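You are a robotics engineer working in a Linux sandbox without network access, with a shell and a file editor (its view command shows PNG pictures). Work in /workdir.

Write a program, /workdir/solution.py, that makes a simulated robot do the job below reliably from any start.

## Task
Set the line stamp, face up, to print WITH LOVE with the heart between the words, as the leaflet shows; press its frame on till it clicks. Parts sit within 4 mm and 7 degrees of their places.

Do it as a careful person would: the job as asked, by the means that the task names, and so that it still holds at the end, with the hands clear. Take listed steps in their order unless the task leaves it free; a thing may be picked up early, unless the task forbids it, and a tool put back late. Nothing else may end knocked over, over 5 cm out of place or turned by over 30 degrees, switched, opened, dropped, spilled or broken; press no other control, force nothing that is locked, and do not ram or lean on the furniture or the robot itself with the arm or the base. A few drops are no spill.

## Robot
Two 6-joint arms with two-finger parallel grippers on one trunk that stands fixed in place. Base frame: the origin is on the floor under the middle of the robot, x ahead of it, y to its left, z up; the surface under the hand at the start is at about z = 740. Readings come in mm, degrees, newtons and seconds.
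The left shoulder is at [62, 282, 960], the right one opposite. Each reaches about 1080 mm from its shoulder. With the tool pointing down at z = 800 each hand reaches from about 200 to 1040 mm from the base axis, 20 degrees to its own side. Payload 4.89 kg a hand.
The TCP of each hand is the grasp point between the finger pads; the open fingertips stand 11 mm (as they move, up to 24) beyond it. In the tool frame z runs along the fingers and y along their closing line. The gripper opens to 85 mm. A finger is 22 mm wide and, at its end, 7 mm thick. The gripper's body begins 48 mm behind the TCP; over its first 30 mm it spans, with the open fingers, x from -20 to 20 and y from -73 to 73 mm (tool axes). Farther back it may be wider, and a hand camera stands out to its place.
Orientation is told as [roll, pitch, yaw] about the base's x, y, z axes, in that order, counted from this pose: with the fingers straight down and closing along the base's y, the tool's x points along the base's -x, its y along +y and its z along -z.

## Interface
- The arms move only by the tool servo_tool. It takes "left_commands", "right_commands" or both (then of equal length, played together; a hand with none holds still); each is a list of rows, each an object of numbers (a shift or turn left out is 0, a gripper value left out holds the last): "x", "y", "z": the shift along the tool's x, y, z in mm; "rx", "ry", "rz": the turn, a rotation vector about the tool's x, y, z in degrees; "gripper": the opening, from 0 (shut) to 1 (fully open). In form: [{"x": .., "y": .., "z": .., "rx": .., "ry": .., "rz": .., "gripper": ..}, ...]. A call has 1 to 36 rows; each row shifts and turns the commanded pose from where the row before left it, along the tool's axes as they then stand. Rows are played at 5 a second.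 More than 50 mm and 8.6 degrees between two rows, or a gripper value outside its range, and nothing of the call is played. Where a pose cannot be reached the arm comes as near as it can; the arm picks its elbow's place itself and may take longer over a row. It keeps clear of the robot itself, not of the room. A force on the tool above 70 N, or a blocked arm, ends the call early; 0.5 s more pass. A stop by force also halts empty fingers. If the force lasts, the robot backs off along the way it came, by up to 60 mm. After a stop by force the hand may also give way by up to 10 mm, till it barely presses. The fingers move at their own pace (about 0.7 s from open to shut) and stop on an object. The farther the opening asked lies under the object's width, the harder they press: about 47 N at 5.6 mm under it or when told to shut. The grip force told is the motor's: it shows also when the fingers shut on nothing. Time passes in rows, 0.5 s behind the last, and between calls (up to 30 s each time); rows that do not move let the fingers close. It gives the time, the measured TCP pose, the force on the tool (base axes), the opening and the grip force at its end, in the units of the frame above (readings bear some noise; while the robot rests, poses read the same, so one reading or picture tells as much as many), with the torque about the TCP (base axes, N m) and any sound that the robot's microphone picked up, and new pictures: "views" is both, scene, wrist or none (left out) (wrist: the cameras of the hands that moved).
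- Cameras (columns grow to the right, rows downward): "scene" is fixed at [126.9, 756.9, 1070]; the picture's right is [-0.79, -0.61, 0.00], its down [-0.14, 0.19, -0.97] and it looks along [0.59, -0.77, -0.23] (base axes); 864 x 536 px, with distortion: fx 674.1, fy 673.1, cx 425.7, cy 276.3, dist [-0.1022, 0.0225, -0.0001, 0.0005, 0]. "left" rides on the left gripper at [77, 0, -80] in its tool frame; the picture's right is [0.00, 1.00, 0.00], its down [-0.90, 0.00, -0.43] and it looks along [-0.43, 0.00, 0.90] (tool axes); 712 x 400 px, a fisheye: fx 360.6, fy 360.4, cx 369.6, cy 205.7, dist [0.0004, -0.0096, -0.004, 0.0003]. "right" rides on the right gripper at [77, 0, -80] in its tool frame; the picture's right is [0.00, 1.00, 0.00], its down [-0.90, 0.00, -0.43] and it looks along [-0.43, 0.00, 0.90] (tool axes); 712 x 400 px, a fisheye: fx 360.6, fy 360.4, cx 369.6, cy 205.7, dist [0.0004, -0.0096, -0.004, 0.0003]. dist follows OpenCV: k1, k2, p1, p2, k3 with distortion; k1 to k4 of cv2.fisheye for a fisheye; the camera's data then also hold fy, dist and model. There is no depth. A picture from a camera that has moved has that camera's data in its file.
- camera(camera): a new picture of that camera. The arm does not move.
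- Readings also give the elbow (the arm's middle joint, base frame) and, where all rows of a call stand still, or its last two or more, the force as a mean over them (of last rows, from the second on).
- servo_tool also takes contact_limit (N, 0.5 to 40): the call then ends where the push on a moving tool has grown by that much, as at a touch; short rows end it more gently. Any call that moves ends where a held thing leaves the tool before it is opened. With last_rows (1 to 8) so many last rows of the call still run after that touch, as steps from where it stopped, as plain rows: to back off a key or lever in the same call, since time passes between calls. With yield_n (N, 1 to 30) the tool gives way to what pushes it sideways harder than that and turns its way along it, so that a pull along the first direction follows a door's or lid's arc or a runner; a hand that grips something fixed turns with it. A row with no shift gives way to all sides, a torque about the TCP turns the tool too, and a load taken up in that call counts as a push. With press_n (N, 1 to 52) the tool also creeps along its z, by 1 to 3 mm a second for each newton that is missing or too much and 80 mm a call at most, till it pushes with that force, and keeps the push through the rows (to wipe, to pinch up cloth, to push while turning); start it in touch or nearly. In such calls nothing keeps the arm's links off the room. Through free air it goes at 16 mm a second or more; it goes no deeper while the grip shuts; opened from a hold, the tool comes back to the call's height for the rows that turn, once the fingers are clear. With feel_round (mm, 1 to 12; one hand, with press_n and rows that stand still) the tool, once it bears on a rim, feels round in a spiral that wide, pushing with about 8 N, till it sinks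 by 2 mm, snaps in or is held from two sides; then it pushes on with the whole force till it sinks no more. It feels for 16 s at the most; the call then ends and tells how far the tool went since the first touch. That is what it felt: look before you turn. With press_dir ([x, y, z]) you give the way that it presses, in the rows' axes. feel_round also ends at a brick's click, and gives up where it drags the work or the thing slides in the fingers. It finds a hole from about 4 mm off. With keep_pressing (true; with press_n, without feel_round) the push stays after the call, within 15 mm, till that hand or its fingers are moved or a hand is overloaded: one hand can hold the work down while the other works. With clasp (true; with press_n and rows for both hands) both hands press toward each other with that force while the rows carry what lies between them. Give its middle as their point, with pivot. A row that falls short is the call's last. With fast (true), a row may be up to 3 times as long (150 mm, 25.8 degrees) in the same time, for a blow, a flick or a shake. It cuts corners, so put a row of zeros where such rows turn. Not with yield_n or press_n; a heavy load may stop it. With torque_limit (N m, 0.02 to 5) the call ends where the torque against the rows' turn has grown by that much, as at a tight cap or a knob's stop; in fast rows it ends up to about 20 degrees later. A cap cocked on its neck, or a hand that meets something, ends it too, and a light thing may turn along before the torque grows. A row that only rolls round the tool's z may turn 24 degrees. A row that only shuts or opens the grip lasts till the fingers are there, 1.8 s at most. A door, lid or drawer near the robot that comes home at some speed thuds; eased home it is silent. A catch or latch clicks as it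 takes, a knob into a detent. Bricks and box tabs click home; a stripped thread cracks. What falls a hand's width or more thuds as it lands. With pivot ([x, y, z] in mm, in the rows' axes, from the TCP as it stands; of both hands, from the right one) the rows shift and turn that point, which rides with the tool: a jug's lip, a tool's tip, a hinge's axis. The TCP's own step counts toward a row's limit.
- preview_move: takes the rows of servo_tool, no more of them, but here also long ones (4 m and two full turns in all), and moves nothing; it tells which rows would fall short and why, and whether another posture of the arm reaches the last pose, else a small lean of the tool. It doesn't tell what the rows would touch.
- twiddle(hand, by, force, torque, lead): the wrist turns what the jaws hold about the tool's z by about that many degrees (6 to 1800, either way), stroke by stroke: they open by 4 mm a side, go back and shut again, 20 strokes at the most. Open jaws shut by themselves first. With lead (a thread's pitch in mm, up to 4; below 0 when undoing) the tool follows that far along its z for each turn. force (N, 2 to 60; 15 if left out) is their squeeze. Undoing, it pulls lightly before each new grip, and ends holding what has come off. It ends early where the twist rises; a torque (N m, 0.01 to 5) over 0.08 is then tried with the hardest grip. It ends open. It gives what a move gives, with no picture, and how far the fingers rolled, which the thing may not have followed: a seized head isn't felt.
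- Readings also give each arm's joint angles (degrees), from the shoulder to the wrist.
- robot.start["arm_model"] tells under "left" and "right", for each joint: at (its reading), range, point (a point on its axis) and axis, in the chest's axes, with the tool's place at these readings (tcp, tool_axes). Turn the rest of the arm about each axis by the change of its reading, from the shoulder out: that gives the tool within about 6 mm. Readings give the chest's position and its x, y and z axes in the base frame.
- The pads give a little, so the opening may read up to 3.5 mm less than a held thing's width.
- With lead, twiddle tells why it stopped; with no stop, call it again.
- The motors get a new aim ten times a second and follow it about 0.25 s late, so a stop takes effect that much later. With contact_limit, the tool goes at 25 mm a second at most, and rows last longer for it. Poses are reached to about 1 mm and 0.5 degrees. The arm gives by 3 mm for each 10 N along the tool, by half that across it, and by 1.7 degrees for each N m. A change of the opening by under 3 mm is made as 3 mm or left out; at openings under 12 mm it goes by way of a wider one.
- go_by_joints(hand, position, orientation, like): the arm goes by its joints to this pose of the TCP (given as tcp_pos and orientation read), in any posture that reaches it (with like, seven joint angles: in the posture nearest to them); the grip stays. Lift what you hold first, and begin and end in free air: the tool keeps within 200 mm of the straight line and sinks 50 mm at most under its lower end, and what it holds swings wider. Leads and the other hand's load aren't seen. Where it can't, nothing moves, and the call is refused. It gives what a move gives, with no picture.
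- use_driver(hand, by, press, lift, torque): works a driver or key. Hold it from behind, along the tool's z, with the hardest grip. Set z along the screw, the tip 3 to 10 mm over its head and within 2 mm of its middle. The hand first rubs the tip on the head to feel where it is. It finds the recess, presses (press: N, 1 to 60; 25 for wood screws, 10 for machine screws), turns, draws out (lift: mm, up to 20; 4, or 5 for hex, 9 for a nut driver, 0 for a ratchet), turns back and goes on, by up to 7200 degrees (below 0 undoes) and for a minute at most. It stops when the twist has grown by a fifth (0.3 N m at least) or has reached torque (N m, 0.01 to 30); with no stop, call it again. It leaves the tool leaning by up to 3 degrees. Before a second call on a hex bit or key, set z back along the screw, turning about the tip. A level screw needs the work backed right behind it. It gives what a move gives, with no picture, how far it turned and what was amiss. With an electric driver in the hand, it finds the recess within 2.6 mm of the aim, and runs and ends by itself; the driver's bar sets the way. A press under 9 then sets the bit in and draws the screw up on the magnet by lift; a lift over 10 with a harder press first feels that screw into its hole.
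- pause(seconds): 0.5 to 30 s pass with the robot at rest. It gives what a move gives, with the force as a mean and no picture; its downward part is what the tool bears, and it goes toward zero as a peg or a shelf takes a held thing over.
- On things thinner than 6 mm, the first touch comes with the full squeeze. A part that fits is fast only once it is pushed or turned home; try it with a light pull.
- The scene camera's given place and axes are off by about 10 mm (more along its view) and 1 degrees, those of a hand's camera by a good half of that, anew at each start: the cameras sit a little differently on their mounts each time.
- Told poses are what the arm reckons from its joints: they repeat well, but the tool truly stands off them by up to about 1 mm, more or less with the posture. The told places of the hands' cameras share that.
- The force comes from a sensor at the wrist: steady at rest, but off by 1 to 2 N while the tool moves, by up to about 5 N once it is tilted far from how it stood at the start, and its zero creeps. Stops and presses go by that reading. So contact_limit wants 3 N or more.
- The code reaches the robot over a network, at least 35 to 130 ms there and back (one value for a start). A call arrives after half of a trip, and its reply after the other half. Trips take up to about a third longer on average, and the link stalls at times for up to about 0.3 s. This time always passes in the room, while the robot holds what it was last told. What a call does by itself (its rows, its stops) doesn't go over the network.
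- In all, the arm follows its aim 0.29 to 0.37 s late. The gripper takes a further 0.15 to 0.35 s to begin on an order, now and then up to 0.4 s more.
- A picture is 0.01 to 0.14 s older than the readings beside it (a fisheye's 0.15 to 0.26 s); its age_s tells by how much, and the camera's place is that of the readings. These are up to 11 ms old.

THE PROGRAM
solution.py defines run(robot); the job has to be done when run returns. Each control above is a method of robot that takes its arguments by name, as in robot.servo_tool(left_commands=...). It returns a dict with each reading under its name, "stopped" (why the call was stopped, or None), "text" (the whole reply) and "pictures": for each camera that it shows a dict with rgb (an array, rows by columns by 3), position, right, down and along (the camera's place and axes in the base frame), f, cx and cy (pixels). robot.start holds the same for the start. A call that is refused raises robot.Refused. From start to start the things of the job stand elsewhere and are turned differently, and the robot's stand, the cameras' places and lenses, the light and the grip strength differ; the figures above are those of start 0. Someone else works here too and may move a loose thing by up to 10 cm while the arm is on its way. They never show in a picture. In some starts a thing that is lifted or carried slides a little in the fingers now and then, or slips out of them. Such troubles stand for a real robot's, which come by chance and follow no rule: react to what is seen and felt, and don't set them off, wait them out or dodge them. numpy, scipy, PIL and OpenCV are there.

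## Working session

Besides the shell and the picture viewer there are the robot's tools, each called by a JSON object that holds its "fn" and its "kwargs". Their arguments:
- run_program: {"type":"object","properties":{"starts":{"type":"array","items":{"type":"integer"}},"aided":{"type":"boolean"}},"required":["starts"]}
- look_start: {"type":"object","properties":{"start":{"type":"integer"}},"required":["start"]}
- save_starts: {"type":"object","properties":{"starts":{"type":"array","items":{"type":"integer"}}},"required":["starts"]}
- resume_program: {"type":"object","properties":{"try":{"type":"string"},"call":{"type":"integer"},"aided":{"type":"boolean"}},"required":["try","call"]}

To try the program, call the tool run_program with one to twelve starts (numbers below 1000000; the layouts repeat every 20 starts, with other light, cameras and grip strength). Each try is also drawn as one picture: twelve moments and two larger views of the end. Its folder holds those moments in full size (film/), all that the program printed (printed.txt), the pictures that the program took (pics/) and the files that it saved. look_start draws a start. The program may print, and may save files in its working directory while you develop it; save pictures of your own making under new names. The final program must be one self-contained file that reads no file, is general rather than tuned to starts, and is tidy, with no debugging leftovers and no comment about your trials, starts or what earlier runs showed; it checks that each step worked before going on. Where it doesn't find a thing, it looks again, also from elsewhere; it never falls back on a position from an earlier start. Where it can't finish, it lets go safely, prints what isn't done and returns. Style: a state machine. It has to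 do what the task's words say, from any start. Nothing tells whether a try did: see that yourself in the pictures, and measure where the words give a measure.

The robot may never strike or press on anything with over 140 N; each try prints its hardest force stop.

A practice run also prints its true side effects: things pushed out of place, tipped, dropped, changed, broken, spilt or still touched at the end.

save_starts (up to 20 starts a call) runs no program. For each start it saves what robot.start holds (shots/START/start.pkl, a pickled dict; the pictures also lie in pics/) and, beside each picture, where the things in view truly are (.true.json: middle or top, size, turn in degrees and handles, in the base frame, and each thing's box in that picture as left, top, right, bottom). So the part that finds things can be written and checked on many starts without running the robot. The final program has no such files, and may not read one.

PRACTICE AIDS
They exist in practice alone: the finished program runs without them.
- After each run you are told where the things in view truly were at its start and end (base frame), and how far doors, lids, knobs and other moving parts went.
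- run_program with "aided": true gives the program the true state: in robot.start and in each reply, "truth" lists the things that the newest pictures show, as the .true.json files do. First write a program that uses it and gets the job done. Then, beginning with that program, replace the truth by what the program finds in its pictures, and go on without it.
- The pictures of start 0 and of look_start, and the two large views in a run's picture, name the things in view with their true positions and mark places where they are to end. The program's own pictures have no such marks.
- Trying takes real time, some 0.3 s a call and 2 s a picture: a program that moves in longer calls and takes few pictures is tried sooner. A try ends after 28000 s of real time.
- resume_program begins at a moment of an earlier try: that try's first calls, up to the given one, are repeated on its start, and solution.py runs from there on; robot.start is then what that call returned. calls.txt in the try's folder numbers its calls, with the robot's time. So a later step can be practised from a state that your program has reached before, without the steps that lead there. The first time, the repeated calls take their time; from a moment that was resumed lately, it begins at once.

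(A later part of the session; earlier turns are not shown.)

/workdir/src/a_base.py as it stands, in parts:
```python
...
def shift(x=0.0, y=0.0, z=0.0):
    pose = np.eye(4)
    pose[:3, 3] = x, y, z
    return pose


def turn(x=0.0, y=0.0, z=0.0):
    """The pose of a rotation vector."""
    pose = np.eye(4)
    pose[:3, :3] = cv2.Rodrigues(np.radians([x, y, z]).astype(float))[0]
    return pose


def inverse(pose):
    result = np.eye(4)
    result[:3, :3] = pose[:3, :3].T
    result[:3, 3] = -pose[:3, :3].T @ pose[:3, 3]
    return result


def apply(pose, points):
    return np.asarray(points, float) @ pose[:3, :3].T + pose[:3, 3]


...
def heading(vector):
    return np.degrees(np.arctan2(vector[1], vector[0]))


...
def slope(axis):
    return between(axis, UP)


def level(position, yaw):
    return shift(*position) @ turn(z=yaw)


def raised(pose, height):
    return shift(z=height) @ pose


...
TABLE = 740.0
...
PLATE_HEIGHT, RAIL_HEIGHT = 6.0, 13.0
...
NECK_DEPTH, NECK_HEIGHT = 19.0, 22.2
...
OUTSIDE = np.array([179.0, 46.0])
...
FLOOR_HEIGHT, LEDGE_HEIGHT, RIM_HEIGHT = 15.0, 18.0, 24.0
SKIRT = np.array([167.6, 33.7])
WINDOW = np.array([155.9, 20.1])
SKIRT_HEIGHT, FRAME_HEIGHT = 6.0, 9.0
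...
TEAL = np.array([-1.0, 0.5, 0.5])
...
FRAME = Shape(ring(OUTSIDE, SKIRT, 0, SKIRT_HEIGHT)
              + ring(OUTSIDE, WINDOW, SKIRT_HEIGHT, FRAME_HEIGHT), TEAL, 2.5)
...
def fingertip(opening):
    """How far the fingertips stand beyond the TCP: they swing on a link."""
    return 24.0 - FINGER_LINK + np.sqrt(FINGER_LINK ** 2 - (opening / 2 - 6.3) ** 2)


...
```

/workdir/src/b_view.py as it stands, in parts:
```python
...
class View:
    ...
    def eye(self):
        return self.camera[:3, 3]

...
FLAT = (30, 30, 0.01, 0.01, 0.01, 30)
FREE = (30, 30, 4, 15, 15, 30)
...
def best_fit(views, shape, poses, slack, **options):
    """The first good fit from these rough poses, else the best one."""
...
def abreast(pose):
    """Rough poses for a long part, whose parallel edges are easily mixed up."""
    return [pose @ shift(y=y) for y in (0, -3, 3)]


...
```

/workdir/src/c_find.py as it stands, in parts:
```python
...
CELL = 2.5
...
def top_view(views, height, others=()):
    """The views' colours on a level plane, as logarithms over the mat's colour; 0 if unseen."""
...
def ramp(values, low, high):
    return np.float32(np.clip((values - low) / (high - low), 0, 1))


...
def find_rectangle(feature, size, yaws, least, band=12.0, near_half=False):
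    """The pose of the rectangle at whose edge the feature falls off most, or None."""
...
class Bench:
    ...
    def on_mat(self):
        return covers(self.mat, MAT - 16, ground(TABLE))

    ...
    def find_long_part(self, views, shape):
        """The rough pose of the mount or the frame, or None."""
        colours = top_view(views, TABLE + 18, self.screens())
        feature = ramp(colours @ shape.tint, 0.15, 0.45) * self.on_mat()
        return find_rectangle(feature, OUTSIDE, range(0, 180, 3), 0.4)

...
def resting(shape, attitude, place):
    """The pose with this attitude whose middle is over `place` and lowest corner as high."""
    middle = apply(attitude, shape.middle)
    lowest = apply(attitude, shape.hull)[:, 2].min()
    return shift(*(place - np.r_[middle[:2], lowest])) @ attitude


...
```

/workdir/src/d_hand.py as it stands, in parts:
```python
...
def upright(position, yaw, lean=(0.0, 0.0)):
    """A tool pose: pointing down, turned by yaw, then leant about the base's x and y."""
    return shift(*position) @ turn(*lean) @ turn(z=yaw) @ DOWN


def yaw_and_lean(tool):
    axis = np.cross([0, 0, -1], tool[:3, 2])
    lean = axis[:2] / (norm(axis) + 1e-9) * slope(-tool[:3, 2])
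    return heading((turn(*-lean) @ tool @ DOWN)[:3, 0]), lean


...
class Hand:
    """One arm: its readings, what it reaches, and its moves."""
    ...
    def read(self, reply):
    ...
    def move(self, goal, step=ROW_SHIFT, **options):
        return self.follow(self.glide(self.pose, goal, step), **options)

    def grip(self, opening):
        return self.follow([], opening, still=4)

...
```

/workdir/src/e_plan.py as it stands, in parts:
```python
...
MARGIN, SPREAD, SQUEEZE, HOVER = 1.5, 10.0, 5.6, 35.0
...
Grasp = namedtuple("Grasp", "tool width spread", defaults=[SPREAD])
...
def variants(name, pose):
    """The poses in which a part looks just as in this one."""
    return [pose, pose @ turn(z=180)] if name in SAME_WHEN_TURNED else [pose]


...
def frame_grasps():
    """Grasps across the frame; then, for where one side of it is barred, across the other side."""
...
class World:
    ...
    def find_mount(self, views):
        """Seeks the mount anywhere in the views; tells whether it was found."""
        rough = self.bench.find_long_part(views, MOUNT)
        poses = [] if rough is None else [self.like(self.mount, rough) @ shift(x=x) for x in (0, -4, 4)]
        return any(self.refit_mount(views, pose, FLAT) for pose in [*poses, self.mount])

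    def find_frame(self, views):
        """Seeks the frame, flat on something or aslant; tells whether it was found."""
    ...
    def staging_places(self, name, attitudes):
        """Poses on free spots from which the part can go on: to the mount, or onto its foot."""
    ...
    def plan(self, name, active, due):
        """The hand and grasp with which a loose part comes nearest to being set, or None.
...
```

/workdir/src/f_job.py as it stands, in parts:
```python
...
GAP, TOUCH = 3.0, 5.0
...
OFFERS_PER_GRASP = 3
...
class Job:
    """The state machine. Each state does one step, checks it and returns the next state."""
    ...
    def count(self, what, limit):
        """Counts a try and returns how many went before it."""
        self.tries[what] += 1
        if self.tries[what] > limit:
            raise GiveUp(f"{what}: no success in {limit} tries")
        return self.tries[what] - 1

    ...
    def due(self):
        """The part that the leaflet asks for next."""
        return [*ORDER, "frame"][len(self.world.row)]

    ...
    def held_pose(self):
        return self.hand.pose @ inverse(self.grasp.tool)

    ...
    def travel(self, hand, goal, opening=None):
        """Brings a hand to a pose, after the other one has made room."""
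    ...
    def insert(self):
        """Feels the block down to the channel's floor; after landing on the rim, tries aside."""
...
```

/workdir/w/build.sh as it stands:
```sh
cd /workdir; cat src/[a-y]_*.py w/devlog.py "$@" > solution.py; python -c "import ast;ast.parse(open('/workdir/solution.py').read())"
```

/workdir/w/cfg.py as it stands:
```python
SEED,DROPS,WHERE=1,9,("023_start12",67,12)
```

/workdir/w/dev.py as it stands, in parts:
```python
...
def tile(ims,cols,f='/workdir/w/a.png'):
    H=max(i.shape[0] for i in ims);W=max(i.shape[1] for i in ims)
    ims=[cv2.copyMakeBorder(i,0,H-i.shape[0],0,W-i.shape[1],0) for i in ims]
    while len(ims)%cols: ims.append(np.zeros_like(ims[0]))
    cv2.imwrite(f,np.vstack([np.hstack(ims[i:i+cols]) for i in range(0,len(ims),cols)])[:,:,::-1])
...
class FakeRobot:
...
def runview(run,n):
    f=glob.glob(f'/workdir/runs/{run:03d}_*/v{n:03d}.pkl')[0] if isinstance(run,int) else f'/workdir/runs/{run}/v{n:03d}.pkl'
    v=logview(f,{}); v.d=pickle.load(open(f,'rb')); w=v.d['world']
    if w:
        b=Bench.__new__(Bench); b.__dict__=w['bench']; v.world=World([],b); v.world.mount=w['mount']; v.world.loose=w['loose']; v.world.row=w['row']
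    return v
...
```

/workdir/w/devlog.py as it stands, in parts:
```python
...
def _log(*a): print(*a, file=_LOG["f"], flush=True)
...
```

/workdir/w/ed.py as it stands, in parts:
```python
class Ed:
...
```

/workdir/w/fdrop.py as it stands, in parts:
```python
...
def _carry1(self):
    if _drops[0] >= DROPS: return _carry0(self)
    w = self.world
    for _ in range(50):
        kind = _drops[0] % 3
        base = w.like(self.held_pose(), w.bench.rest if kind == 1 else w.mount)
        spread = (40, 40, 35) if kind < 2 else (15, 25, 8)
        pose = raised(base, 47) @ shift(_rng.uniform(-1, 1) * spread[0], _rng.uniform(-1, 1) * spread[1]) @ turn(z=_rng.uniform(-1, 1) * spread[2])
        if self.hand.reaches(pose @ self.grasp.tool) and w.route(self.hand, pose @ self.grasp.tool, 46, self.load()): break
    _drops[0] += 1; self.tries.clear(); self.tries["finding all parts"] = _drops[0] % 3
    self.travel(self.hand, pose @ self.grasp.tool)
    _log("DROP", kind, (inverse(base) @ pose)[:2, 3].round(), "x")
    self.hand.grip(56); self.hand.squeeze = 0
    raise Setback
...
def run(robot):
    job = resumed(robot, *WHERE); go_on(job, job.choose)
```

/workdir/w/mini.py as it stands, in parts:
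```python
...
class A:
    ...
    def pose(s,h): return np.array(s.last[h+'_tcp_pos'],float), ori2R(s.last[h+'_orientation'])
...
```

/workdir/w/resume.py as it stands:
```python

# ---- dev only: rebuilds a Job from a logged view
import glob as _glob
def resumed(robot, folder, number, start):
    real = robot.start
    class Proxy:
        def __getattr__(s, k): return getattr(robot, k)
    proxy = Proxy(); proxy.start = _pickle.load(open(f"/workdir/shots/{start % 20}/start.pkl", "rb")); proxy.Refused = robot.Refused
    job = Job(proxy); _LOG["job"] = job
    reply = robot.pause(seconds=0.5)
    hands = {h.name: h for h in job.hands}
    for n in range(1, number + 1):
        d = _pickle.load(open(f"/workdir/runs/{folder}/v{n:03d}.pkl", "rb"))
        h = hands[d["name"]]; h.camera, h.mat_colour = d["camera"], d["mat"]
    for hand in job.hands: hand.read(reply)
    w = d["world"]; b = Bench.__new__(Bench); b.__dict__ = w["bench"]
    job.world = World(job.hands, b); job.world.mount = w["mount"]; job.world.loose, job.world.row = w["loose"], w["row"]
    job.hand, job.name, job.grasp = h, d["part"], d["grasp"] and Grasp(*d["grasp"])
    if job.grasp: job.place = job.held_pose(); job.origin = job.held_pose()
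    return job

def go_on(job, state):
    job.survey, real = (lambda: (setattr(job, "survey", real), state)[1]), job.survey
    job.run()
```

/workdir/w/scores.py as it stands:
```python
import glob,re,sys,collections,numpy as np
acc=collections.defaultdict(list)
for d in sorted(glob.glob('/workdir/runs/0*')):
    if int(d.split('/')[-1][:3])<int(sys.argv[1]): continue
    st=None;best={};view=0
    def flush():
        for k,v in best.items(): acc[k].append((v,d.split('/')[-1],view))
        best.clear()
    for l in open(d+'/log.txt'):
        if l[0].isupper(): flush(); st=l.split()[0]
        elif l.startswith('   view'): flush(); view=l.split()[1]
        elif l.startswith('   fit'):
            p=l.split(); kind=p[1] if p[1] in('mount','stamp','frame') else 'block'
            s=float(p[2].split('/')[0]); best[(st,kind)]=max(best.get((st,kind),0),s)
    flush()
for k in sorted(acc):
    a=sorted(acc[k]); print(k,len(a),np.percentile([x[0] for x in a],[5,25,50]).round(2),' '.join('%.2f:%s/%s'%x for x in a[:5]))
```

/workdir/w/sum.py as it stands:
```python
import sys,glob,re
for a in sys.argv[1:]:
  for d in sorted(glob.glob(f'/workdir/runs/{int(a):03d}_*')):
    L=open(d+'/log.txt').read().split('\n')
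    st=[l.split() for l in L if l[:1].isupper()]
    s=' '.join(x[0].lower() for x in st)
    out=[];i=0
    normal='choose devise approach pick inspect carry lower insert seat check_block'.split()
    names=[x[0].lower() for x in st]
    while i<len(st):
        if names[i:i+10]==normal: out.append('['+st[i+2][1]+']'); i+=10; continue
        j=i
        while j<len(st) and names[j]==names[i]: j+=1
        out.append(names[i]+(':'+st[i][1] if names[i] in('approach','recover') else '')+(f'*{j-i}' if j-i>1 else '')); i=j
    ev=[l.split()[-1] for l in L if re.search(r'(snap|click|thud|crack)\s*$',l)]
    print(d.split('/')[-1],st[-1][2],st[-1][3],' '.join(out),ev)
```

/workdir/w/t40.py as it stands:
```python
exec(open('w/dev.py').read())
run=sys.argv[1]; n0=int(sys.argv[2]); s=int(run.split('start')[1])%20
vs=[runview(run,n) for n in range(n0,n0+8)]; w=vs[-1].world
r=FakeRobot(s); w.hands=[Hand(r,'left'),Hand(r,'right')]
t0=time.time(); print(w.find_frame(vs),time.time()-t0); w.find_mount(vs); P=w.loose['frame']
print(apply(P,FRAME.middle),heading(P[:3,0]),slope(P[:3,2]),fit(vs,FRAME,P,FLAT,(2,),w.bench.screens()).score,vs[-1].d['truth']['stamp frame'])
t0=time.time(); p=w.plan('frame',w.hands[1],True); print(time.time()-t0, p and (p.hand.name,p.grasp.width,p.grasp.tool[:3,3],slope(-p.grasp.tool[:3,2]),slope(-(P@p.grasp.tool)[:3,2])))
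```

```bash
cd /workdir && python w/sum.py 27 && python w/scores.py 27
```

```text
027_start15 t=552 cpu=53 survey identify*10 puzzle [W] [I] [T] [H] [heart] [L] [O] [V] [E] choose check_row devise approach:frame pick inspect carry lower fit_frame press finish wind_up ['snap']
027_start17 t=506 cpu=49 survey identify*10 puzzle [W] [I] [T] [H] [heart] [L] [O] [V] [E] choose check_row devise approach:frame pick inspect carry lower fit_frame press finish wind_up ['snap']
027_start18 t=489 cpu=45 survey identify*10 puzzle choose devise approach:W pick inspect carry lower insert lower insert seat check_block [I] [T] [H] [heart] [L] [O] [V] [E] choose check_row devise approach:frame pick inspect carry lower fit_frame press finish wind_up ['snap']
027_start19 t=507 cpu=49 survey identify*10 puzzle [W] [I] [T] [H] [heart] [L] [O] [V] [E] choose check_row devise approach:frame pick inspect carry lower fit_frame press finish wind_up ['snap']
027_start20 t=517 cpu=55 survey identify*10 puzzle*2 [W] [I] [T] [H] [heart] [L] [O] [V] [E] choose check_row devise approach:frame pick inspect carry lower fit_frame press finish wind_up ['snap']
027_start21 t=558 cpu=60 survey identify*10 puzzle*2 [W] [I] [T] [H] [heart] [L] [O] [V] [E] choose check_row devise approach:frame pick inspect carry lower fit_frame press finish wind_up ['snap']
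027_start22 t=476 cpu=45 survey identify*10 puzzle [W] [I] [T] [H] [heart] [L] [O] [V] [E] choose check_row devise approach:frame pick inspect carry lower fit_frame press finish wind_up ['snap']
027_start23 t=827 cpu=137 survey identify*10 puzzle*3 choose devise approach:W pick inspect recover:W identify*2 puzzle*2 choose survey identify*2 puzzle [W] [I] choose devise approach:T pick inspect recover:T identify*2 puzzle*2 choose devise approach:T pick inspect put_down identify*2 puzzle [T] [H] [heart] choose devise approach:L pick inspect carry recover:L identify*2 puzzle*2 [L] [O] choose devise approach:V pick inspect put_down identify*2 puzzle*2 choose devise approach:V pick inspect put_down identify*2 puzzle [V] [E] choose check_row devise approach:frame pick inspect carry lower fit_frame press finish wind_up ['snap']
('APPROACH', 'block') 78 [0.61 0.66 0.71] 0.55:027_start23/37 0.58:027_start19/43 0.60:027_start15/38 0.60:027_start22/48 0.61:027_start23/60
('APPROACH', 'frame') 8 [0.73 0.78 0.78] 0.71:027_start20/66 0.76:027_start21/65 0.78:027_start15/64 0.78:027_start17/64 0.79:027_start22/64
('CARRY', 'block') 72 [0.43 0.52 0.58] 0.37:027_start21/21 0.38:027_start23/34 0.39:027_start23/62 0.41:027_start17/20 0.45:027_start15/20
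('CARRY', 'frame') 8 [0.61 0.65 0.68] 0.60:027_start18/67 0.62:027_start17/66 0.66:027_start15/66 0.68:027_start20/68 0.69:027_start21/67
('CARRY', 'mount') 72 [0.53 0.59 0.62] 0.48:027_start23/52 0.49:027_start23/57 0.51:027_start23/94 0.53:027_start19/35 0.53:027_start19/40
('CARRY', 'stamp') 8 [0.56 0.56 0.58] 0.56:027_start15/66 0.56:027_start17/66 0.56:027_start20/68 0.57:027_start23/100 0.60:027_start21/67
('CHECK_BLOCK', 'block') 72 [0.53 0.57 0.62] 0.49:027_start18/28 0.51:027_start22/42 0.52:027_start18/43 0.53:027_start22/57 0.53:027_start23/54
('CHECK_BLOCK', 'mount') 64 [0.55 0.57 0.59] 0.47:027_start19/57 0.48:027_start23/54 0.53:027_start23/59 0.55:027_start15/47 0.56:027_start15/27
('CHECK_BLOCK', 'stamp') 8 [0.58 0.61 0.64] 0.57:027_start22/62 0.60:027_start15/62 0.61:027_start19/62 0.64:027_start20/63 0.65:027_start18/63
('CHECK_ROW', 'block') 10 [0.63 0.77 0.81] 0.55:027_start19/64 0.72:027_start20/64 0.77:027_start19/63 0.77:027_start20/65 0.81:027_start15/63
('CHECK_ROW', 'stamp') 10 [0.56 0.66 0.68] 0.52:027_start19/64 0.61:027_start15/63 0.66:027_start23/97 0.67:027_start20/64 0.68:027_start18/64
('FINISH', 'frame') 8 [0.7  0.72 0.8 ] 0.70:027_start20/71 0.71:027_start19/70 0.73:027_start18/70 0.79:027_start17/69 0.80:027_start23/103
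('FINISH', 'stamp') 8 [0.61 0.68 0.73] 0.61:027_start17/69 0.61:027_start20/71 0.71:027_start22/69 0.72:027_start23/103 0.74:027_start18/70
('INSPECT', 'block') 78 [0.51 0.61 0.66] 0.47:027_start23/85 0.48:027_start18/30 0.48:027_start23/84 0.49:027_start21/30 0.51:027_start21/20
('INSPECT', 'frame') 8 [0.62 0.63 0.64] 0.61:027_start17/65 0.63:027_start20/67 0.63:027_start22/65 0.64:027_start15/65 0.64:027_start23/99
('LOWER', 'block') 73 [0.39 0.49 0.54] 0.36:027_start23/35 0.37:027_start23/53 0.38:027_start21/22 0.39:027_start17/21 0.39:027_start17/46
('LOWER', 'frame') 8 [0.6  0.66 0.68] 0.58:027_start15/67 0.64:027_start17/67 0.66:027_start18/68 0.67:027_start20/69 0.69:027_start21/68
('LOWER', 'mount') 73 [0.53 0.59 0.64] 0.46:027_start23/53 0.49:027_start19/61 0.49:027_start23/58 0.50:027_start23/95 0.55:027_start15/61
('LOWER', 'stamp') 8 [0.58 0.59 0.61] 0.58:027_start20/69 0.58:027_start23/101 0.59:027_start17/67 0.59:027_start21/68 0.63:027_start15/67
('PRESS', 'frame') 8 [0.73 0.75 0.78] 0.73:027_start15/68 0.74:027_start19/69 0.75:027_start20/70 0.78:027_start17/68 0.78:027_start18/69
('PRESS', 'stamp') 8 [0.66 0.72 0.74] 0.66:027_start20/70 0.67:027_start17/68 0.74:027_start15/68 0.74:027_start21/69 0.74:027_start22/68
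('SURVEY', 'frame') 9 [0.66 0.73 0.78] 0.65:027_start23/30 0.68:027_start15/8 0.73:027_start22/8 0.77:027_start19/8 0.78:027_start23/8
('SURVEY', 'mount') 9 [0.57 0.64 0.69] 0.53:027_start23/30 0.63:027_start22/8 0.64:027_start19/8 0.68:027_start15/8 0.69:027_start23/8
```

View /workdir/runs/027_start23/film.png

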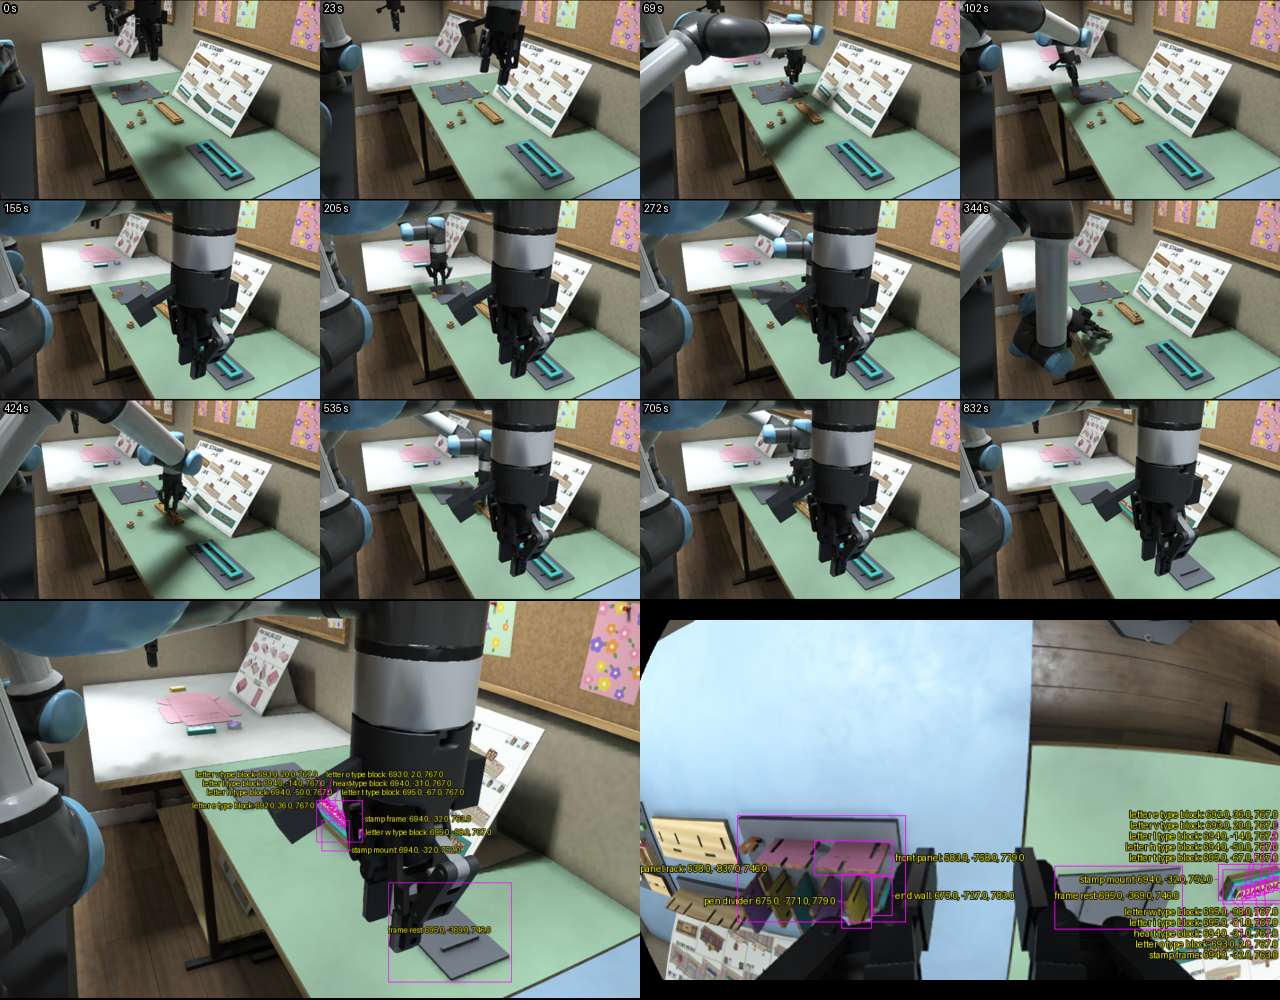

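```bash
cd /workdir && cat w/dev.py w/t40.py | head -90; grep -nE "^SURVEY|TRUE" -A0 runs/026_start12/log.txt | head -5; python - <<'E'
import re
L=open('/workdir/runs/026_start12/log.txt').read().split('\n')
st=None;v=[]
for l in L:
    if l[:1].isupper(): 
        if st=='SURVEY' and v: print(v[0],end=' ')
        st=l.split()[0]; v=[]
    if l.startswith('   view'): v.append(int(l.split()[1]))
E
```

```text
import pickle,glob,sys,time,json
import numpy as np, cv2
np.set_printoptions(precision=2,suppress=True,linewidth=200)
_src=''.join(open(f).read() for f in sorted(glob.glob('/workdir/src/[a-y]_*.py')))
exec(compile(_src,'sol','exec'),globals())
DOWN0=np.diag([-1.,1,-1,1])
def tp(pos,ori):
    T=np.eye(4); T[:3,:3]=Rotation.from_euler('xyz',ori,degrees=True).as_matrix(); T[:3,3]=pos; return T@DOWN0
CAM0=np.eye(4); CAM0[:3,3]=[76.9,0,-80]; _a=np.radians(25.5); CAM0[:3,:3]=np.array([[0,1,0],[-np.cos(_a),0,-np.sin(_a)],[-np.sin(_a),0,np.cos(_a)]]).T
class FH:
    def __init__(s): s.camera=CAM0.copy(); s.opening=85.
def camT(p):
    T=np.eye(4); R=np.array([p['right'],p['down'],p['along']],float).T; u,_,vt=np.linalg.svd(R); T[:3,:3]=u@vt; T[:3,3]=p['position']; return T
def oldview(f,hand,h='left',src='tcp'):
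    p,tr,rd=pickle.load(open(f,'rb'))
    hand.pose=tp(rd[h+'_tcp_pos'],rd[h+'_orientation']) if src=='tcp' else camT(p)@inverse(CAM0)
    if src=='mix': hand.pose[:3,3]=rd[h+'_tcp_pos']
    hand.opening=rd[h+'_opening']
    v=View(p,hand); v.rgb=p['rgb']; return v,tr
def tpose(t):
    return level([t['centre'][0],t['centre'][1],t['foot_top_z'][0]],t['yaw'])
def overlay(v,items,sc=3,crop=None,others=(),gamma=.7):
    im=cv2.resize((255*(v.image/255.)**gamma).astype(np.uint8),None,fx=sc,fy=sc,interpolation=cv2.INTER_CUBIC)
    for shape,pose in items:
        hid=[] if shape is OPEN_FINGERS else [v.own_hand()]+[(p,s.boxes) for s,p in items if s is not shape and s is not OPEN_FINGERS]
        pts,px,n,br,ti,_,w=expected_edges(v,shape,pose,hid)
        for p,b,t in zip(px,br,ti):
            cv2.circle(im,tuple(np.int32(((p+.5)*sc-.5)*8)),8,(0,0,255) if t!=0 else (0,255,0) if b!=0 else (255,0,255),-1,cv2.LINE_AA,3)
    if crop is not None:
        c=np.int32(crop[0]*sc); r=int(crop[1]*sc); im=cv2.copyMakeBorder(im,2000,2000,2000,2000,0)[c[1]-r+2000:c[1]+r+2000,c[0]-r+2000:c[0]+r+2000]
    return np.ascontiguousarray(im)
def tile(ims,cols,f='/workdir/w/a.png'):
    H=max(i.shape[0] for i in ims);W=max(i.shape[1] for i in ims)
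    ims=[cv2.copyMakeBorder(i,0,H-i.shape[0],0,W-i.shape[1],0) for i in ims]
    while len(ims)%cols: ims.append(np.zeros_like(ims[0]))
    cv2.imwrite(f,np.vstack([np.hstack(ims[i:i+cols]) for i in range(0,len(ims),cols)])[:,:,::-1])
def joint(hand,groups,reaches,fingers=(),slack=(10,10,10,1,1,1)):
    """groups: list of [shape,pose,views,slack]"""
    n=6+6*len(groups); drift=np.zeros(n)
    for reach in reaches:
        R=[];M=[];W=[]
        for gi,g in list(enumerate(groups))+[(-1,[OPEN_FINGERS,None,fingers])]:
            for v in g[2]:
                pose=v.tool if gi<0 else g[1]
                m=match_edges(v,g[0],pose,reach)
                rows=np.zeros((len(m.rows),n))
                if gi>=0: rows[:,6+6*gi:12+6*gi]=m.rows
                arm=apply(pose,g[0].middle)-v.eye; C=v.camera[:3,:3]
                rows[:,:3]=-m.rows[:,:3]@C; rows[:,3:6]=-(m.rows[:,3:]+np.radians(np.cross(arm,m.rows[:,:3])))@C
                R.append(rows);M.append(m.misses);W.append(m.weights)
        R,M,W=map(np.concatenate,(R,M,W))
        st=robust_solve(R,M,W,reach/3,np.r_[slack,np.concatenate([g[3] for g in groups]) if groups else []],drift); drift+=st
        hand.camera=hand.camera@shift(*st[:3])@turn(*st[3:6])
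        for gi,g in enumerate(groups): g[1]=nudged(g[0],g[1],st[6+6*gi:12+6*gi])
    d=inverse(CAM0)@hand.camera
    r=M-R@st
    print('cam',d[:3,3],rotation_vector(d),'rms',np.sqrt((W*np.minimum(r*r,1)).sum()/W.sum()).round(4))
def edge_report(items,sym=(1,1,0)):
    """items: (shape,pose,view,key fn); solves the offset of each edge class"""
    acc={}
    for shape,pose,v,keyf in items:
        hid=[] if shape is OPEN_FINGERS else [v.own_hand()]
        pts=expected_edges(v,shape,pose,hid)[0]; m=match_edges(v,shape,pose,2)
        if not len(pts): continue
        L=apply(inverse(pose),pts); S=m.rows[:,:3]@pose[:3,:3]
        for l,s,mi,w in zip(L,S,m.misses,m.weights):
            d=norm(shape.points-l); k=d.argmin()
            if d[k]>.01: continue
            ax=int(shape.tangents[k].argmax()); sg=np.where(np.array(sym)>0,np.sign(l),1)
            key=keyf(ax,(l*sg).round(1)); 
            acc.setdefault(key,[]).append((np.delete(s*sg,ax),mi,w))
    for k in sorted(acc):
        A=np.array([a[0] for a in acc[k]]);b=np.array([a[1] for a in acc[k]]);w=np.array([a[2] for a in acc[k]])
        if w.sum()<8: continue
        x=robust_solve(A,b,w,.7,[1,1],np.zeros(2)); C=np.linalg.inv((A.T*w)@A+np.eye(2))
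        print(k,'n',len(b),'w %.2f'%w.mean(),'off',x,'sd',np.sqrt(np.diag(C))*.5)
kf=lambda ax,l:('xyz'[ax],)+tuple(float(q) for q in np.delete(l,ax))
def logview(f,hands):
    d=pickle.load(open(f,'rb')); p=dict(d['picture']); p['rgb']=cv2.imdecode(p['rgb'],1)
    if d['name'] not in hands:
        h=hands[d['name']]=FH(); h.name=d['name']; h.camera=d['camera'].copy(); h.mat_colour=d['mat']
    h=hands[d['name']]; h.pose=d['pose']; h.opening=d['opening']
    v=View(p,h); v.rgb=p['rgb']; return v
def survey(s):
    d=f'/workdir/runs/{"007" if s<10 else "008"}_start{s}'; H={}
    vs=[logview(f,H) for f in sorted(glob.glob(d+'/v*.pkl'))]
    for h in H.values(): h.mat_colour=mat_colour([v for v in vs if v.hand is h])
    T=pickle.load(open(d+'/truth.pkl','rb'))
    return vs,T,H

19:   TRUE ([695.0, -349.0, 757.0], -58.0, 0) believed [ 694. -350.  757.] 122 0
--
44:SURVEY frame t=521 cpu=2
--
86:   TRUE ([765.0, 23.0, 744.0], 1.0, 0) believed [766.  22. 745.] 1 0
5 21 33 45 61 94 106 122 134 146 169 177 185 193 201 209 217 225 233 241 249 257 265 273 281 
```

```bash
cd /workdir && sed -n 90,140p w/dev.py; cat w/t40.py; cat w/ed.py
```

```text
def survey2(s):
    import os
    vs,T,H=survey(s); f=f'/workdir/w/cam{s}.pkl'
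    if not os.path.exists(f):
        for h in H.values():
            own=[v for v in vs if v.hand is h]; centre_camera(own); fit_camera(own,[],(4,3,2,2))
        pickle.dump({k:h.camera for k,h in H.items()},open(f,'wb'))
    for k,c in pickle.load(open(f,'rb')).items(): H[k].camera=c
    return vs,T,H
NAMES={'stamp frame':'frame','heart type block':'heart',**{f'letter {n.lower()} type block':n for n in 'WITHLOVE'}}
class FakeRobot:
    def __init__(s,n): s.start=pickle.load(open(f'/workdir/shots/{n}/start.pkl','rb'))
def fake_world(s):
    import os
    vs,T,H=survey2(s); f=f'/workdir/w/bench{s}.pkl'
    if not os.path.exists(f): pickle.dump(Bench(vs).__dict__,open(f,'wb'))
    b=Bench.__new__(Bench); b.__dict__=pickle.load(open(f,'rb'))
    r=FakeRobot(s); hands=[Hand(r,'left'),Hand(r,'right')]
    m=tpose(T['stamp mount']); m=m if m[0,0]>0 else m@turn(z=180)
    w=World(hands,b); w.mount=m; w.loose={NAMES[k]:tpose(t) for k,t in T.items() if k in NAMES}
    return w,T
def runview(run,n):
    f=glob.glob(f'/workdir/runs/{run:03d}_*/v{n:03d}.pkl')[0] if isinstance(run,int) else f'/workdir/runs/{run}/v{n:03d}.pkl'
    v=logview(f,{}); v.d=pickle.load(open(f,'rb')); w=v.d['world']
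    if w:
        b=Bench.__new__(Bench); b.__dict__=w['bench']; v.world=World([],b); v.world.mount=w['mount']; v.world.loose=w['loose']; v.world.row=w['row']
    return v
def crop(v,point,items=(),r=60,sc=4,gamma=.7):
    return overlay(v,list(items),sc,(v.project(np.asarray(point,float)),r),gamma=gamma)
exec(open('w/dev.py').read())
run=sys.argv[1]; n0=int(sys.argv[2]); s=int(run.split('start')[1])%20
vs=[runview(run,n) for n in range(n0,n0+8)]; w=vs[-1].world
r=FakeRobot(s); w.hands=[Hand(r,'left'),Hand(r,'right')]
t0=time.time(); print(w.find_frame(vs),time.time()-t0); w.find_mount(vs); P=w.loose['frame']
print(apply(P,FRAME.middle),heading(P[:3,0]),slope(P[:3,2]),fit(vs,FRAME,P,FLAT,(2,),w.bench.screens()).score,vs[-1].d['truth']['stamp frame'])
t0=time.time(); p=w.plan('frame',w.hands[1],True); print(time.time()-t0, p and (p.hand.name,p.grasp.width,p.grasp.tool[:3,3],slope(-p.grasp.tool[:3,2]),slope(-(P@p.grasp.tool)[:3,2])))
class Ed:
    def __init__(s,f): s.p='/workdir/src/'+f; s.s=open(s.p).read()
    def __call__(s,a,b):
        assert s.s.count(a)==1,(s.s.count(a),a)
        s.s=s.s.replace(a,b); open(s.p,'w').write(s.s)
```

```bash
cd /workdir && cat > w/t41.py <<'E'
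exec(open('w/dev.py').read())
FLIP=shift(z=FRAME_HEIGHT)@turn(x=180)
def both(w,views):
    rough, screens = w.bench.find_long_part(views, FRAME), w.bench.screens()
    out=[]
    if rough is None: return None
    for side in (np.eye(4),FLIP):
        t0=time.time()
        heights = (RAIL_HEIGHT, 0, PLATE_HEIGHT, RIM_HEIGHT, FLOOR_HEIGHT + NECK_HEIGHT - SKIRT_HEIGHT)
        poses = [pose@side for height in heights for pose in abreast(raised(rough, height))]
        flat = best_fit(views, FRAME, poses, FLAT, others=screens)
        slants = [resting(FRAME, turn(z=heading(rough[:3, 0])) @ turn(*tilt), rough[:3, 3])@side
                  for tilt in ((0, 10), (0, -10), (20, 0), (-20, 0), (40, 0), (-40, 0))]
        free = best_fit(views, FRAME, [flat.pose, *slants], FREE, reaches=(8, 6, 6, 4, 4, 3, 2, 2), others=screens)
        out.append('flat %.2f %s free %.2f %s %d (%.0fs)'%(flat.score,apply(flat.pose,FRAME.middle).round(),free.score,apply(free.pose,FRAME.middle).round(),slope(free.pose[:3,2]),time.time()-t0))
    return out
for run,n0 in [('026_start12',n) for n in (5,21,33,45,61,94,106,122,134,146,169)]:
    vs=[runview(run,n) for n in range(n0,n0+8)]; t=vs[-1].d['truth']['stamp frame']
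    print(n0,t['centre'],t['tilt']); 
    for o in both(vs[-1].world,vs) or []: print('    ',o)
E
python w/t41.py
```

```text
5 [765.0, 23.0, 744.0] 0
     flat 0.71 [766.  22. 745.] free 0.72 [766.  22. 745.] 1 (3s)
     flat 0.38 [766.  22. 745.] free 0.41 [766.  21. 750.] 167 (16s)
21 [697.0, -393.0, 754.0] 10
     flat 0.61 [ 696. -393.  757.] free 0.81 [ 697. -394.  755.] 9 (1s)
     flat 0.42 [ 696. -394.  758.] free 0.45 [ 696. -394.  760.] 179 (15s)
33 [606.0, -32.0, 761.0] 16
     flat 0.28 [607. -31. 750.] free 0.76 [607. -33. 760.] 15 (9s)
     flat 0.20 [608. -32. 745.] free 0.39 [605. -33. 767.] 164 (17s)
45 [720.0, 32.0, 744.0] 180
     flat 0.52 [720.  31. 744.] free 0.52 [720.  31. 744.] 0 (13s)
     flat 0.74 [720.  31. 744.] free 0.74 [720.  31. 744.] 179 (4s)
61 [721.0, -315.0, 756.0] 167
     flat 0.45 [ 721. -317.  751.] free 0.56 [ 721. -319.  751.] 8 (13s)
     flat 0.47 [ 722. -316.  751.] free 0.73 [ 721. -317.  757.] 167 (10s)
94 [761.0, 43.0, 744.0] 0
     flat 0.77 [761.  42. 744.] free 0.79 [762.  42. 744.] 0 (3s)
     flat 0.41 [761.  42. 744.] free 0.42 [761.  42. 744.] 179 (17s)
106 [745.0, -85.0, 744.0] 0
     flat 0.69 [745. -86. 745.] free 0.71 [745. -86. 745.] 1 (3s)
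     flat 0.41 [745. -86. 745.] free 0.42 [745. -86. 745.] 178 (15s)
122 [954.0, -373.0, 744.0] 0
     flat 0.77 [ 954. -375.  745.] free 0.77 [ 954. -375.  745.] 0 (2s)
     flat 0.41 [ 955. -375.  745.] free 0.47 [ 955. -373.  745.] 174 (11s)
134 [681.0, -337.0, 757.0] 10
     flat 0.52 [ 681. -338.  757.] free 0.74 [ 681. -338.  757.] 9 (9s)
     flat 0.33 [ 681. -338.  751.] free 0.40 [ 681. -338.  757.] 171 (16s)
146 [774.0, 37.0, 744.0] 180
     flat 0.51 [774.  36. 744.] free 0.52 [774.  36. 741.] 2 (14s)
     flat 0.69 [774.  35. 744.] free 0.71 [774.  35. 744.] 179 (4s)
169 [751.0, -30.0, 768.0] 180
```

```bash
cd /workdir && cat > w/t42.py <<'E'
exec(open('w/dev.py').read())
ims=[]
for run,n0 in [('026_start12',n) for n in (5,33,45,146,169,177)]:
    vs=[runview(run,n) for n in range(n0,n0+8)]; t=vs[-1].d['truth']['stamp frame']; b=vs[-1].world.bench
    res=[]
    for h in (8,18,30):
        colours = top_view(vs, TABLE + h, b.screens())
        feature = ramp(colours @ TEAL, 0.15, 0.45) * b.on_mat()
        res.append(max([l for l in np.arange(.1,.9,.04) if find_rectangle(feature, OUTSIDE, range(0,180,6), l) is not None],default=0))
        if n0 in(169,5):
            c=int((t['centre'][0]-350)/CELL); r=int((t['centre'][1]+680)/CELL)
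            a=np.clip(np.exp(colours)*150,0,255).astype(np.uint8)[r-30:r+30,c-50:c+50]; f=np.dstack([np.uint8(feature*255)[r-30:r+30,c-50:c+50]]*3)
            ims.append(cv2.resize(np.vstack([a,f]),None,fx=3,fy=3,interpolation=0))
    print(n0,t['centre'],np.array(res))
tile(ims,3)
E
python w/t42.py
```

```text
5 [765.0, 23.0, 744.0] [0.86 0.74 0.54]
33 [606.0, -32.0, 761.0] [0.3  0.42 0.5 ]
45 [720.0, 32.0, 744.0] [0.74 0.5  0.46]
146 [774.0, 37.0, 744.0] [0.74 0.54 0.34]
169 [751.0, -30.0, 768.0] [0.18 0.22 0.7 ]
177 [751.0, -30.0, 768.0] [0.1  0.46 0.74]
```

```bash
cd /workdir && python - <<'E'
import sys; sys.path.insert(0,'w')
from ed import Ed
a=Ed('a_base.py')
a('''SKIRT_HEIGHT, FRAME_HEIGHT = 6.0, 9.0
''','''SKIRT_HEIGHT, FRAME_HEIGHT = 6.0, 9.0
FACE_UP, FACE_DOWN = np.eye(4), shift(z=FRAME_HEIGHT) @ turn(x=180)
''')
c=Ed('c_find.py')
c('''        colours = top_view(views, TABLE + 18, self.screens())
        feature = ramp(colours @ shape.tint, 0.15, 0.45) * self.on_mat()
        return find_rectangle(feature, OUTSIDE, range(0, 180, 3), 0.4)
''','''        for height in (18, 8, 30):
            colours = top_view(views, TABLE + height, self.screens())
            feature = ramp(colours @ shape.tint, 0.15, 0.45) * self.on_mat()
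            pose = find_rectangle(feature, OUTSIDE, range(0, 180, 3), 0.4)
            if pose is not None:
                return pose
        return None
''')
e=Ed('e_plan.py')
e('''def frame_grasps():
    """Grasps across the frame; then, for where one side of it is barred, across the other side."""
    side = (OUTSIDE[1] - WINDOW[1]) / 2
    holds = [(shift(z=height), OUTSIDE[1], SPREAD) for height in (2, 4.5)]
    holds += [(shift(0, (WINDOW[1] + side) / 2, 4.5) @ turn(x=tilt), side, 7) for tilt in (0, 10, 20, 30)]
    return [Grasp(turn(z=end) @ shift(x=along) @ tips @ upright((0, 0, fingertip(width)), yaw), width, spread)
''','''def frame_grasps(face_up):
    """Grasps across the frame; then, for where one rail of it is barred, across the other rail."""
    side, hole = (FACE_UP, WINDOW[1]) if face_up else (FACE_DOWN, SKIRT[1])
    rail = (OUTSIDE[1] - hole) / 2
    holds = [(shift(z=height), OUTSIDE[1], SPREAD) for height in (2, 4.5)]
    holds += [(shift(0, (hole + rail) / 2, 4.5) @ turn(x=tilt), rail, 7) for tilt in (0, 10, 20, 30)]
    return [Grasp(side @ level((along, 0, 0), end) @ tips @ upright((0, 0, fingertip(width)), yaw), width, spread)
''')
e('''        return frame_grasps()
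''','''        return frame_grasps(ups[0][2] > 0)
''')
e('''        """Seeks the frame, flat on something or aslant; tells whether it was found."""''',
  '''        """Seeks the frame, flat or aslant and either way up; tells whether it was found."""''')
e('''        flat = best_fit(views, FRAME, poses, FLAT, others=screens)
        slants = [resting(FRAME, turn(z=heading(rough[:3, 0])) @ turn(*tilt), rough[:3, 3])
                  for tilt in ((0, 10), (0, -10), (20, 0), (-20, 0), (40, 0), (-40, 0))]
        free = best_fit(views, FRAME, [flat.pose, *slants], FREE,
''','''        slants = [resting(FRAME, turn(z=heading(rough[:3, 0])) @ turn(*tilt), rough[:3, 3])
                  for tilt in ((0, 10), (0, -10), (20, 0), (-20, 0), (40, 0), (-40, 0))]
        poses, slants = ([pose @ side for side in (FACE_UP, FACE_DOWN) for pose in group]
                         for group in (poses, slants))
        flat = best_fit(views, FRAME, poses, FLAT, others=screens)
        free = best_fit(views, FRAME, [flat.pose, *slants], FREE,
''')
e('''            places = self.staging_places(name, [attitude]) if plans else []
''','''            if plans and overturned(name, pose):
                return plans[0]
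            places = self.staging_places(name, [attitude]) if plans else []
''')
e('''def backed_off(tool):''','''def overturned(name, pose):
    """Whether a part is the frame and lies face down."""
    return name == "frame" and pose[2, 2] < 0


def backed_off(tool):''')
e('''Plan = namedtuple("Plan", "hand grasp")
''','''Plan = namedtuple("Plan", "hand grasp")

# Where the hands meet to turn the frame over, how far both lean there, and how one takes it.
MEETING, MEETING_LEAN = np.array([480.0, 0.0, 980.0]), 72.0
TAKING_OVER = Grasp(shift(40, 0, 7.5) @ turn(y=180 - 2 * MEETING_LEAN)
                    @ upright((0, 0, fingertip(OUTSIDE[1])), 0), OUTSIDE[1], 20)
''')
d=Ed('d_hand.py')
d('''    def posture(self, tool):''','''    def holds(self, grasp):
        return self.squeeze > 8 and self.opening > grasp.width - SQUEEZE + 1

    def posture(self, tool):''')
d('''    def picture(self):''','''    def release(self, grasp):
        """Opens the fingers a little and draws them back."""
        self.grip(grasp.width + grasp.spread)
        self.move(backed_off(self.pose), 12)

    def picture(self):''')
f=Ed('f_job.py')
f('''        return self.hand.squeeze > 8 and self.hand.opening > self.grasp.width - SQUEEZE + 1
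''','''        return self.hand.holds(self.grasp)
''')
f('''        """Opens the fingers a little and draws them back; returns where the part was left."""
        pose, opening, self.grasp = self.held_pose(), self.grasp.width + self.grasp.spread, None
        self.hand.grip(opening)
        self.hand.move(backed_off(self.hand.pose), 12)
        return pose
''','''        """Releases the held part; returns where it was left."""
        pose, grasp, self.grasp = self.held_pose(), self.grasp, None
        self.hand.release(grasp)
        return pose
''')
f('''        if not seen or self.name != self.due() or self.offers == OFFERS_PER_GRASP:
''','''        if seen and overturned(self.name, self.held_pose()):
            return self.turn_over
        if not seen or self.name != self.due() or self.offers == OFFERS_PER_GRASP:
''')
f('''    def recover(self):''','''    def turn_over(self):
        """Passes a frame that lay face down to the other hand, which takes it from its face."""
        self.count("turning the frame over", 4)
        keeper, other = sorted(self.hands, key=lambda hand: hand is not self.hand)
        held = min((inverse(pose) @ keeper.pose for pose in variants("frame", self.held_pose())),
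                   key=lambda tool: tool[0, 3])
        frame = shift(*MEETING) @ turn(x=(180 - MEETING_LEAN) * keeper.side) @ turn(z=90 * keeper.side)
        self.travel(keeper, upright(MEETING, yaw_and_lean(frame @ held)[0]))
        keeper.move(frame @ held)
        spare, tool = TAKING_OVER, keeper.pose @ inverse(held) @ TAKING_OVER.tool
        other.move(backed_off(tool), opening=spare.width + spare.spread)
        other.move(tool, 4, contact_limit=TOUCH + 2)
        other.grip(spare.width - SQUEEZE)
        if other.holds(spare):
            self.hand, other, self.grasp, spare = other, keeper, spare, self.grasp
        other.release(spare)
        other.move(other.rest)
        self.hand.move(upright(MEETING, yaw_and_lean(self.hand.pose)[0]))
        return self.inspect

    def recover(self):''')
E
grep -n "turn(z=end)\|level((along" src/e_plan.py
cat > w/t43.py <<'E'
exec(open('w/dev.py').read())
for run,n0 in [('026_start12',n) for n in (45,61,146,169)]:
    vs=[runview(run,n) for n in range(n0,n0+8)]; w=vs[-1].world
    r=FakeRobot(12); w.hands=[Hand(r,'left'),Hand(r,'right')]
    t0=time.time(); print(w.find_frame(vs),round(time.time()-t0)); w.find_mount(vs); P=w.loose['frame']; t=vs[-1].d['truth']['stamp frame']
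    print(apply(P,FRAME.middle),round(heading(P[:3,0])),round(slope(P[:3,2])),t['centre'],t['tilt'])
    p=w.plan('frame',w.hands[1],True); print('  ', p and (p.hand.name,p.grasp.width,p.grasp.tool[:3,3],slope(-p.grasp.tool[:3,2]),slope(-(P@p.grasp.tool)[:3,2])))
for keeper,other in (w.hands,w.hands[::-1]):
    frame = shift(*MEETING) @ turn(x=(180 - MEETING_LEAN) * keeper.side) @ turn(z=90 * keeper.side)
    for yaw in (0,180):
        g=frame@FACE_DOWN@upright((-20,0,24),yaw); print(keeper.name,yaw_and_lean(g),keeper.posture(g))
    g=frame@TAKING_OVER.tool; print('  taker',yaw_and_lean(g),other.posture(g),other.posture(other.rest))
E
python w/t43.py
```

```text
91:    return [Grasp(side @ level((along, 0, 0), end) @ tips @ upright((0, 0, fingertip(width)), yaw), width, spread)
True 12
[719.87  31.1  744.5 ] 3 180 [720.0, 32.0, 744.0] 180
   ('right', np.float64(46.0), array([ 60.  ,  -0.  , -14.51]), np.float64(179.9999189679299), np.float64(0.002693860156757883))
True 18
[ 720.83 -316.53  757.26] 101 167 [721.0, -315.0, 756.0] 167
   ('right', np.float64(46.0), array([  0.  ,  -0.  , -14.51]), np.float64(179.9999189679299), np.float64(12.862288519577612))
True 12
[774.    35.16 744.49] 177 180 [774.0, 37.0, 744.0] 180
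   ('right', np.float64(46.0), array([  0.  ,  -0.  , -14.51]), np.float64(179.9999189679299), np.float64(0.002725215388219335))
True 30
[751.69 -31.2  768.5 ] 0 180 [751.0, -30.0, 768.0] 180
   ('right', np.float64(46.0), array([  0.  ,  -0.  , -14.51]), np.float64(179.9999189679299), np.float64(0.0022089904512183423))
left (np.float64(-90.0), array([-72.,   0.])) (np.float64(-4.751238695787127), np.float64(-74.94560647200645), array([ 394.54,  392.19, 1015.71]))
left (np.float64(90.0), array([-72.,   0.])) (np.float64(-4.751238695787127), np.float64(105.05439352799355), array([ 394.54,  392.19, 1015.71]))
  taker (np.float64(90.0), array([72.,  0.])) (np.float64(2.1459602438717256), np.float64(83.0860338094743), array([ 385.77, -407.79, 1085.74])) (np.float64(-44.94140194543228), np.float64(44.94140194543228), array([ 264.61, -624.2 , 1262.12]))
right (np.float64(90.0), array([72., -0.])) (np.float64(4.746532779275335), np.float64(74.95990673696988), array([ 394.53, -392.22, 1015.76]))
right (np.float64(-90.00000000000003), array([72., -0.])) (np.float64(4.746532779275335), np.float64(-105.0400932630301), array([ 394.53, -392.22, 1015.76]))
  taker (np.float64(-90.0), array([-72.,   0.])) (np.float64(-2.150773974629387), np.float64(-83.07066088120096), array([ 385.77,  407.77, 1085.69])) (np.float64(44.94716040110902), np.float64(-44.94716040110902), array([ 264.58,  624.2 , 1262.04]))
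```

```bash
cd /workdir && grep -n -B6 -A3 "view 45 " runs/026_start12/log.txt | cut -c1-150; awk '{print}' runs/026_start12/calls.txt | grep -E " 78[3-9]\.| 79[0-2]\.| 90[8-9]\.| 91[0-3]\." | cut -c1-120 | head -20; head -3 runs/026_start12/calls.txt | cut -c1-150
```

```text
276-IDENTIFY frame t=787 cpu=41
277-PUZZLE frame t=787 cpu=41
278-CHOOSE frame t=787 cpu=41
279-SURVEY frame t=787 cpu=41
280-   mv r 17 [ 430.  -599.5 1021. ] err [-0.   0.5 -1.   0.2 -0.  -0.1] op 56.0 sq 0 F [-0.2 -0.2 -1. ]   
281-   mv l 6 [ 495.2  399.3 1060. ] err [-0.2  -0.7  -0.03 -0.23  0.1   0.2 ] op 84.8 sq 0 F [-1.   1.3  1.4]   
282:   view 45 left
283-   mv l 6 [ 715.2  400.9 1058.1] err [-0.46  0.9   1.85  0.24  0.1  -0.3 ] op 84.8 sq 0 F [-1.4 -0.2  0.2]   
284-   view 46 left
285-   mv l 6 [ 715.1  179.7 1060.6] err [-0.02 -0.3  -0.61 -0.01  0.1   0.1 ] op 84.8 sq 0 F [-0.9  0.8  0.3]   
492 784.1 s servo_tool
493 785.6 s servo_tool
494 786.9 s servo_tool
495 791.2 s servo_tool
558 909.1 s servo_tool
559 910.4 s servo_tool
560 913.5 s servo_tool
1 1.1 s servo_tool
2 2.0 s servo_tool
3 5.1 s servo_tool
```

```bash
cd /workdir && echo 'SEED,DROPS,WHERE=2,5,("026_start12",44,12)' > w/cfg.py && sed -i 's/kind = _drops\[0\] % 3/kind = (0, 2)[_drops[0] % 2]/' w/fdrop.py && cat >> w/fdrop.py <<'E'
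_fit_frame0, _off = Job.fit_frame, [shift(0.8, 1.4)]
def _fit_frame1(self):
    if _off: self.world.mount = self.world.mount @ _off.pop(); _log("   STAGED frame off")
    return _fit_frame0(self)
Job.fit_frame = _fit_frame1
E
sed -i 's/job = resumed(robot, \*WHERE); go_on(job, job.choose)/job = resumed(robot, *WHERE); job.grasp = None; job.world.loose.pop("frame", 0); go_on(job, job.choose)/' w/fdrop.py && sh w/build.sh w/resume.py w/cfg.py w/fdrop.py
```

```text
(no output)
```

{"fn": "resume_program", "kwargs": {"try": "026_start12", "call": 494, "aided": true}}

```text
start 12: the program ran to its end; ended at 1350 s after 418 calls; force stops 0; side effects: none; picture: runs/028_start12/film.png
truly, at the start (base frame, mm): stamp mount middle [743.0, -31.0, 752.0], turned -179.0 degrees; letter w type block middle [756.0, 231.0, 758.0], turned -54.0 degrees; letter i type block middle [730.0, 31.0, 752.0], turned -61.0 degrees; letter t type block middle [773.0, 64.0, 752.0], turned 172.0 degrees; letter h type block middle [599.0, 318.0, 752.0], turned 129.0 degrees; heart type block middle [688.0, 46.0, 752.0], turned 9.0 degrees; letter l type block middle [802.0, 178.0, 758.0], turned 144.0 degrees; letter o type block middle [594.0, 208.0, 752.0], turned -79.0 degrees; letter v type block middle [588.0, 267.0, 752.0], turned -149.0 degrees; letter e type block middle [738.0, 287.0, 758.0], turned 19.0 degrees; stamp frame middle [695.0, -349.0, 757.0], turned -58.0 degrees; type board middle [745.0, 247.0, 743.0], turned -90.0 degrees; frame rest middle [695.0, -349.0, 746.0], turned -58.0 degrees
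truly, at the end (base frame, mm): stamp mount middle [754.0, -24.0, 752.0], turned 178.0 degrees; letter w type block middle [820.0, -27.0, 767.0], turned -2.0 degrees; letter i type block middle [803.0, -26.0, 767.0], turned -2.0 degrees; letter t type block middle [789.0, -25.0, 767.0], turned -2.0 degrees; letter h type block middle [772.0, -24.0, 767.0], turned 178.0 degrees; heart type block middle [753.0, -24.0, 767.0], turned -2.0 degrees; letter l type block middle [736.0, -23.0, 767.0], turned -2.0 degrees; letter o type block middle [720.0, -23.0, 767.0], turned -2.0 degrees; letter v type block middle [702.0, -22.0, 767.0], turned -2.0 degrees; letter e type block middle [685.0, -22.0, 767.0], turned -2.0 degrees; stamp frame middle [697.0, -54.0, 763.0], turned -9.0 degrees; front panel middle [683.0, -758.0, 779.0], turned 90.0 degrees; end wall middle [775.0, -727.0, 783.0], turned -90.0 degrees
Not done (finding all parts: no success in 16 tries). Still to be set: frame.
```

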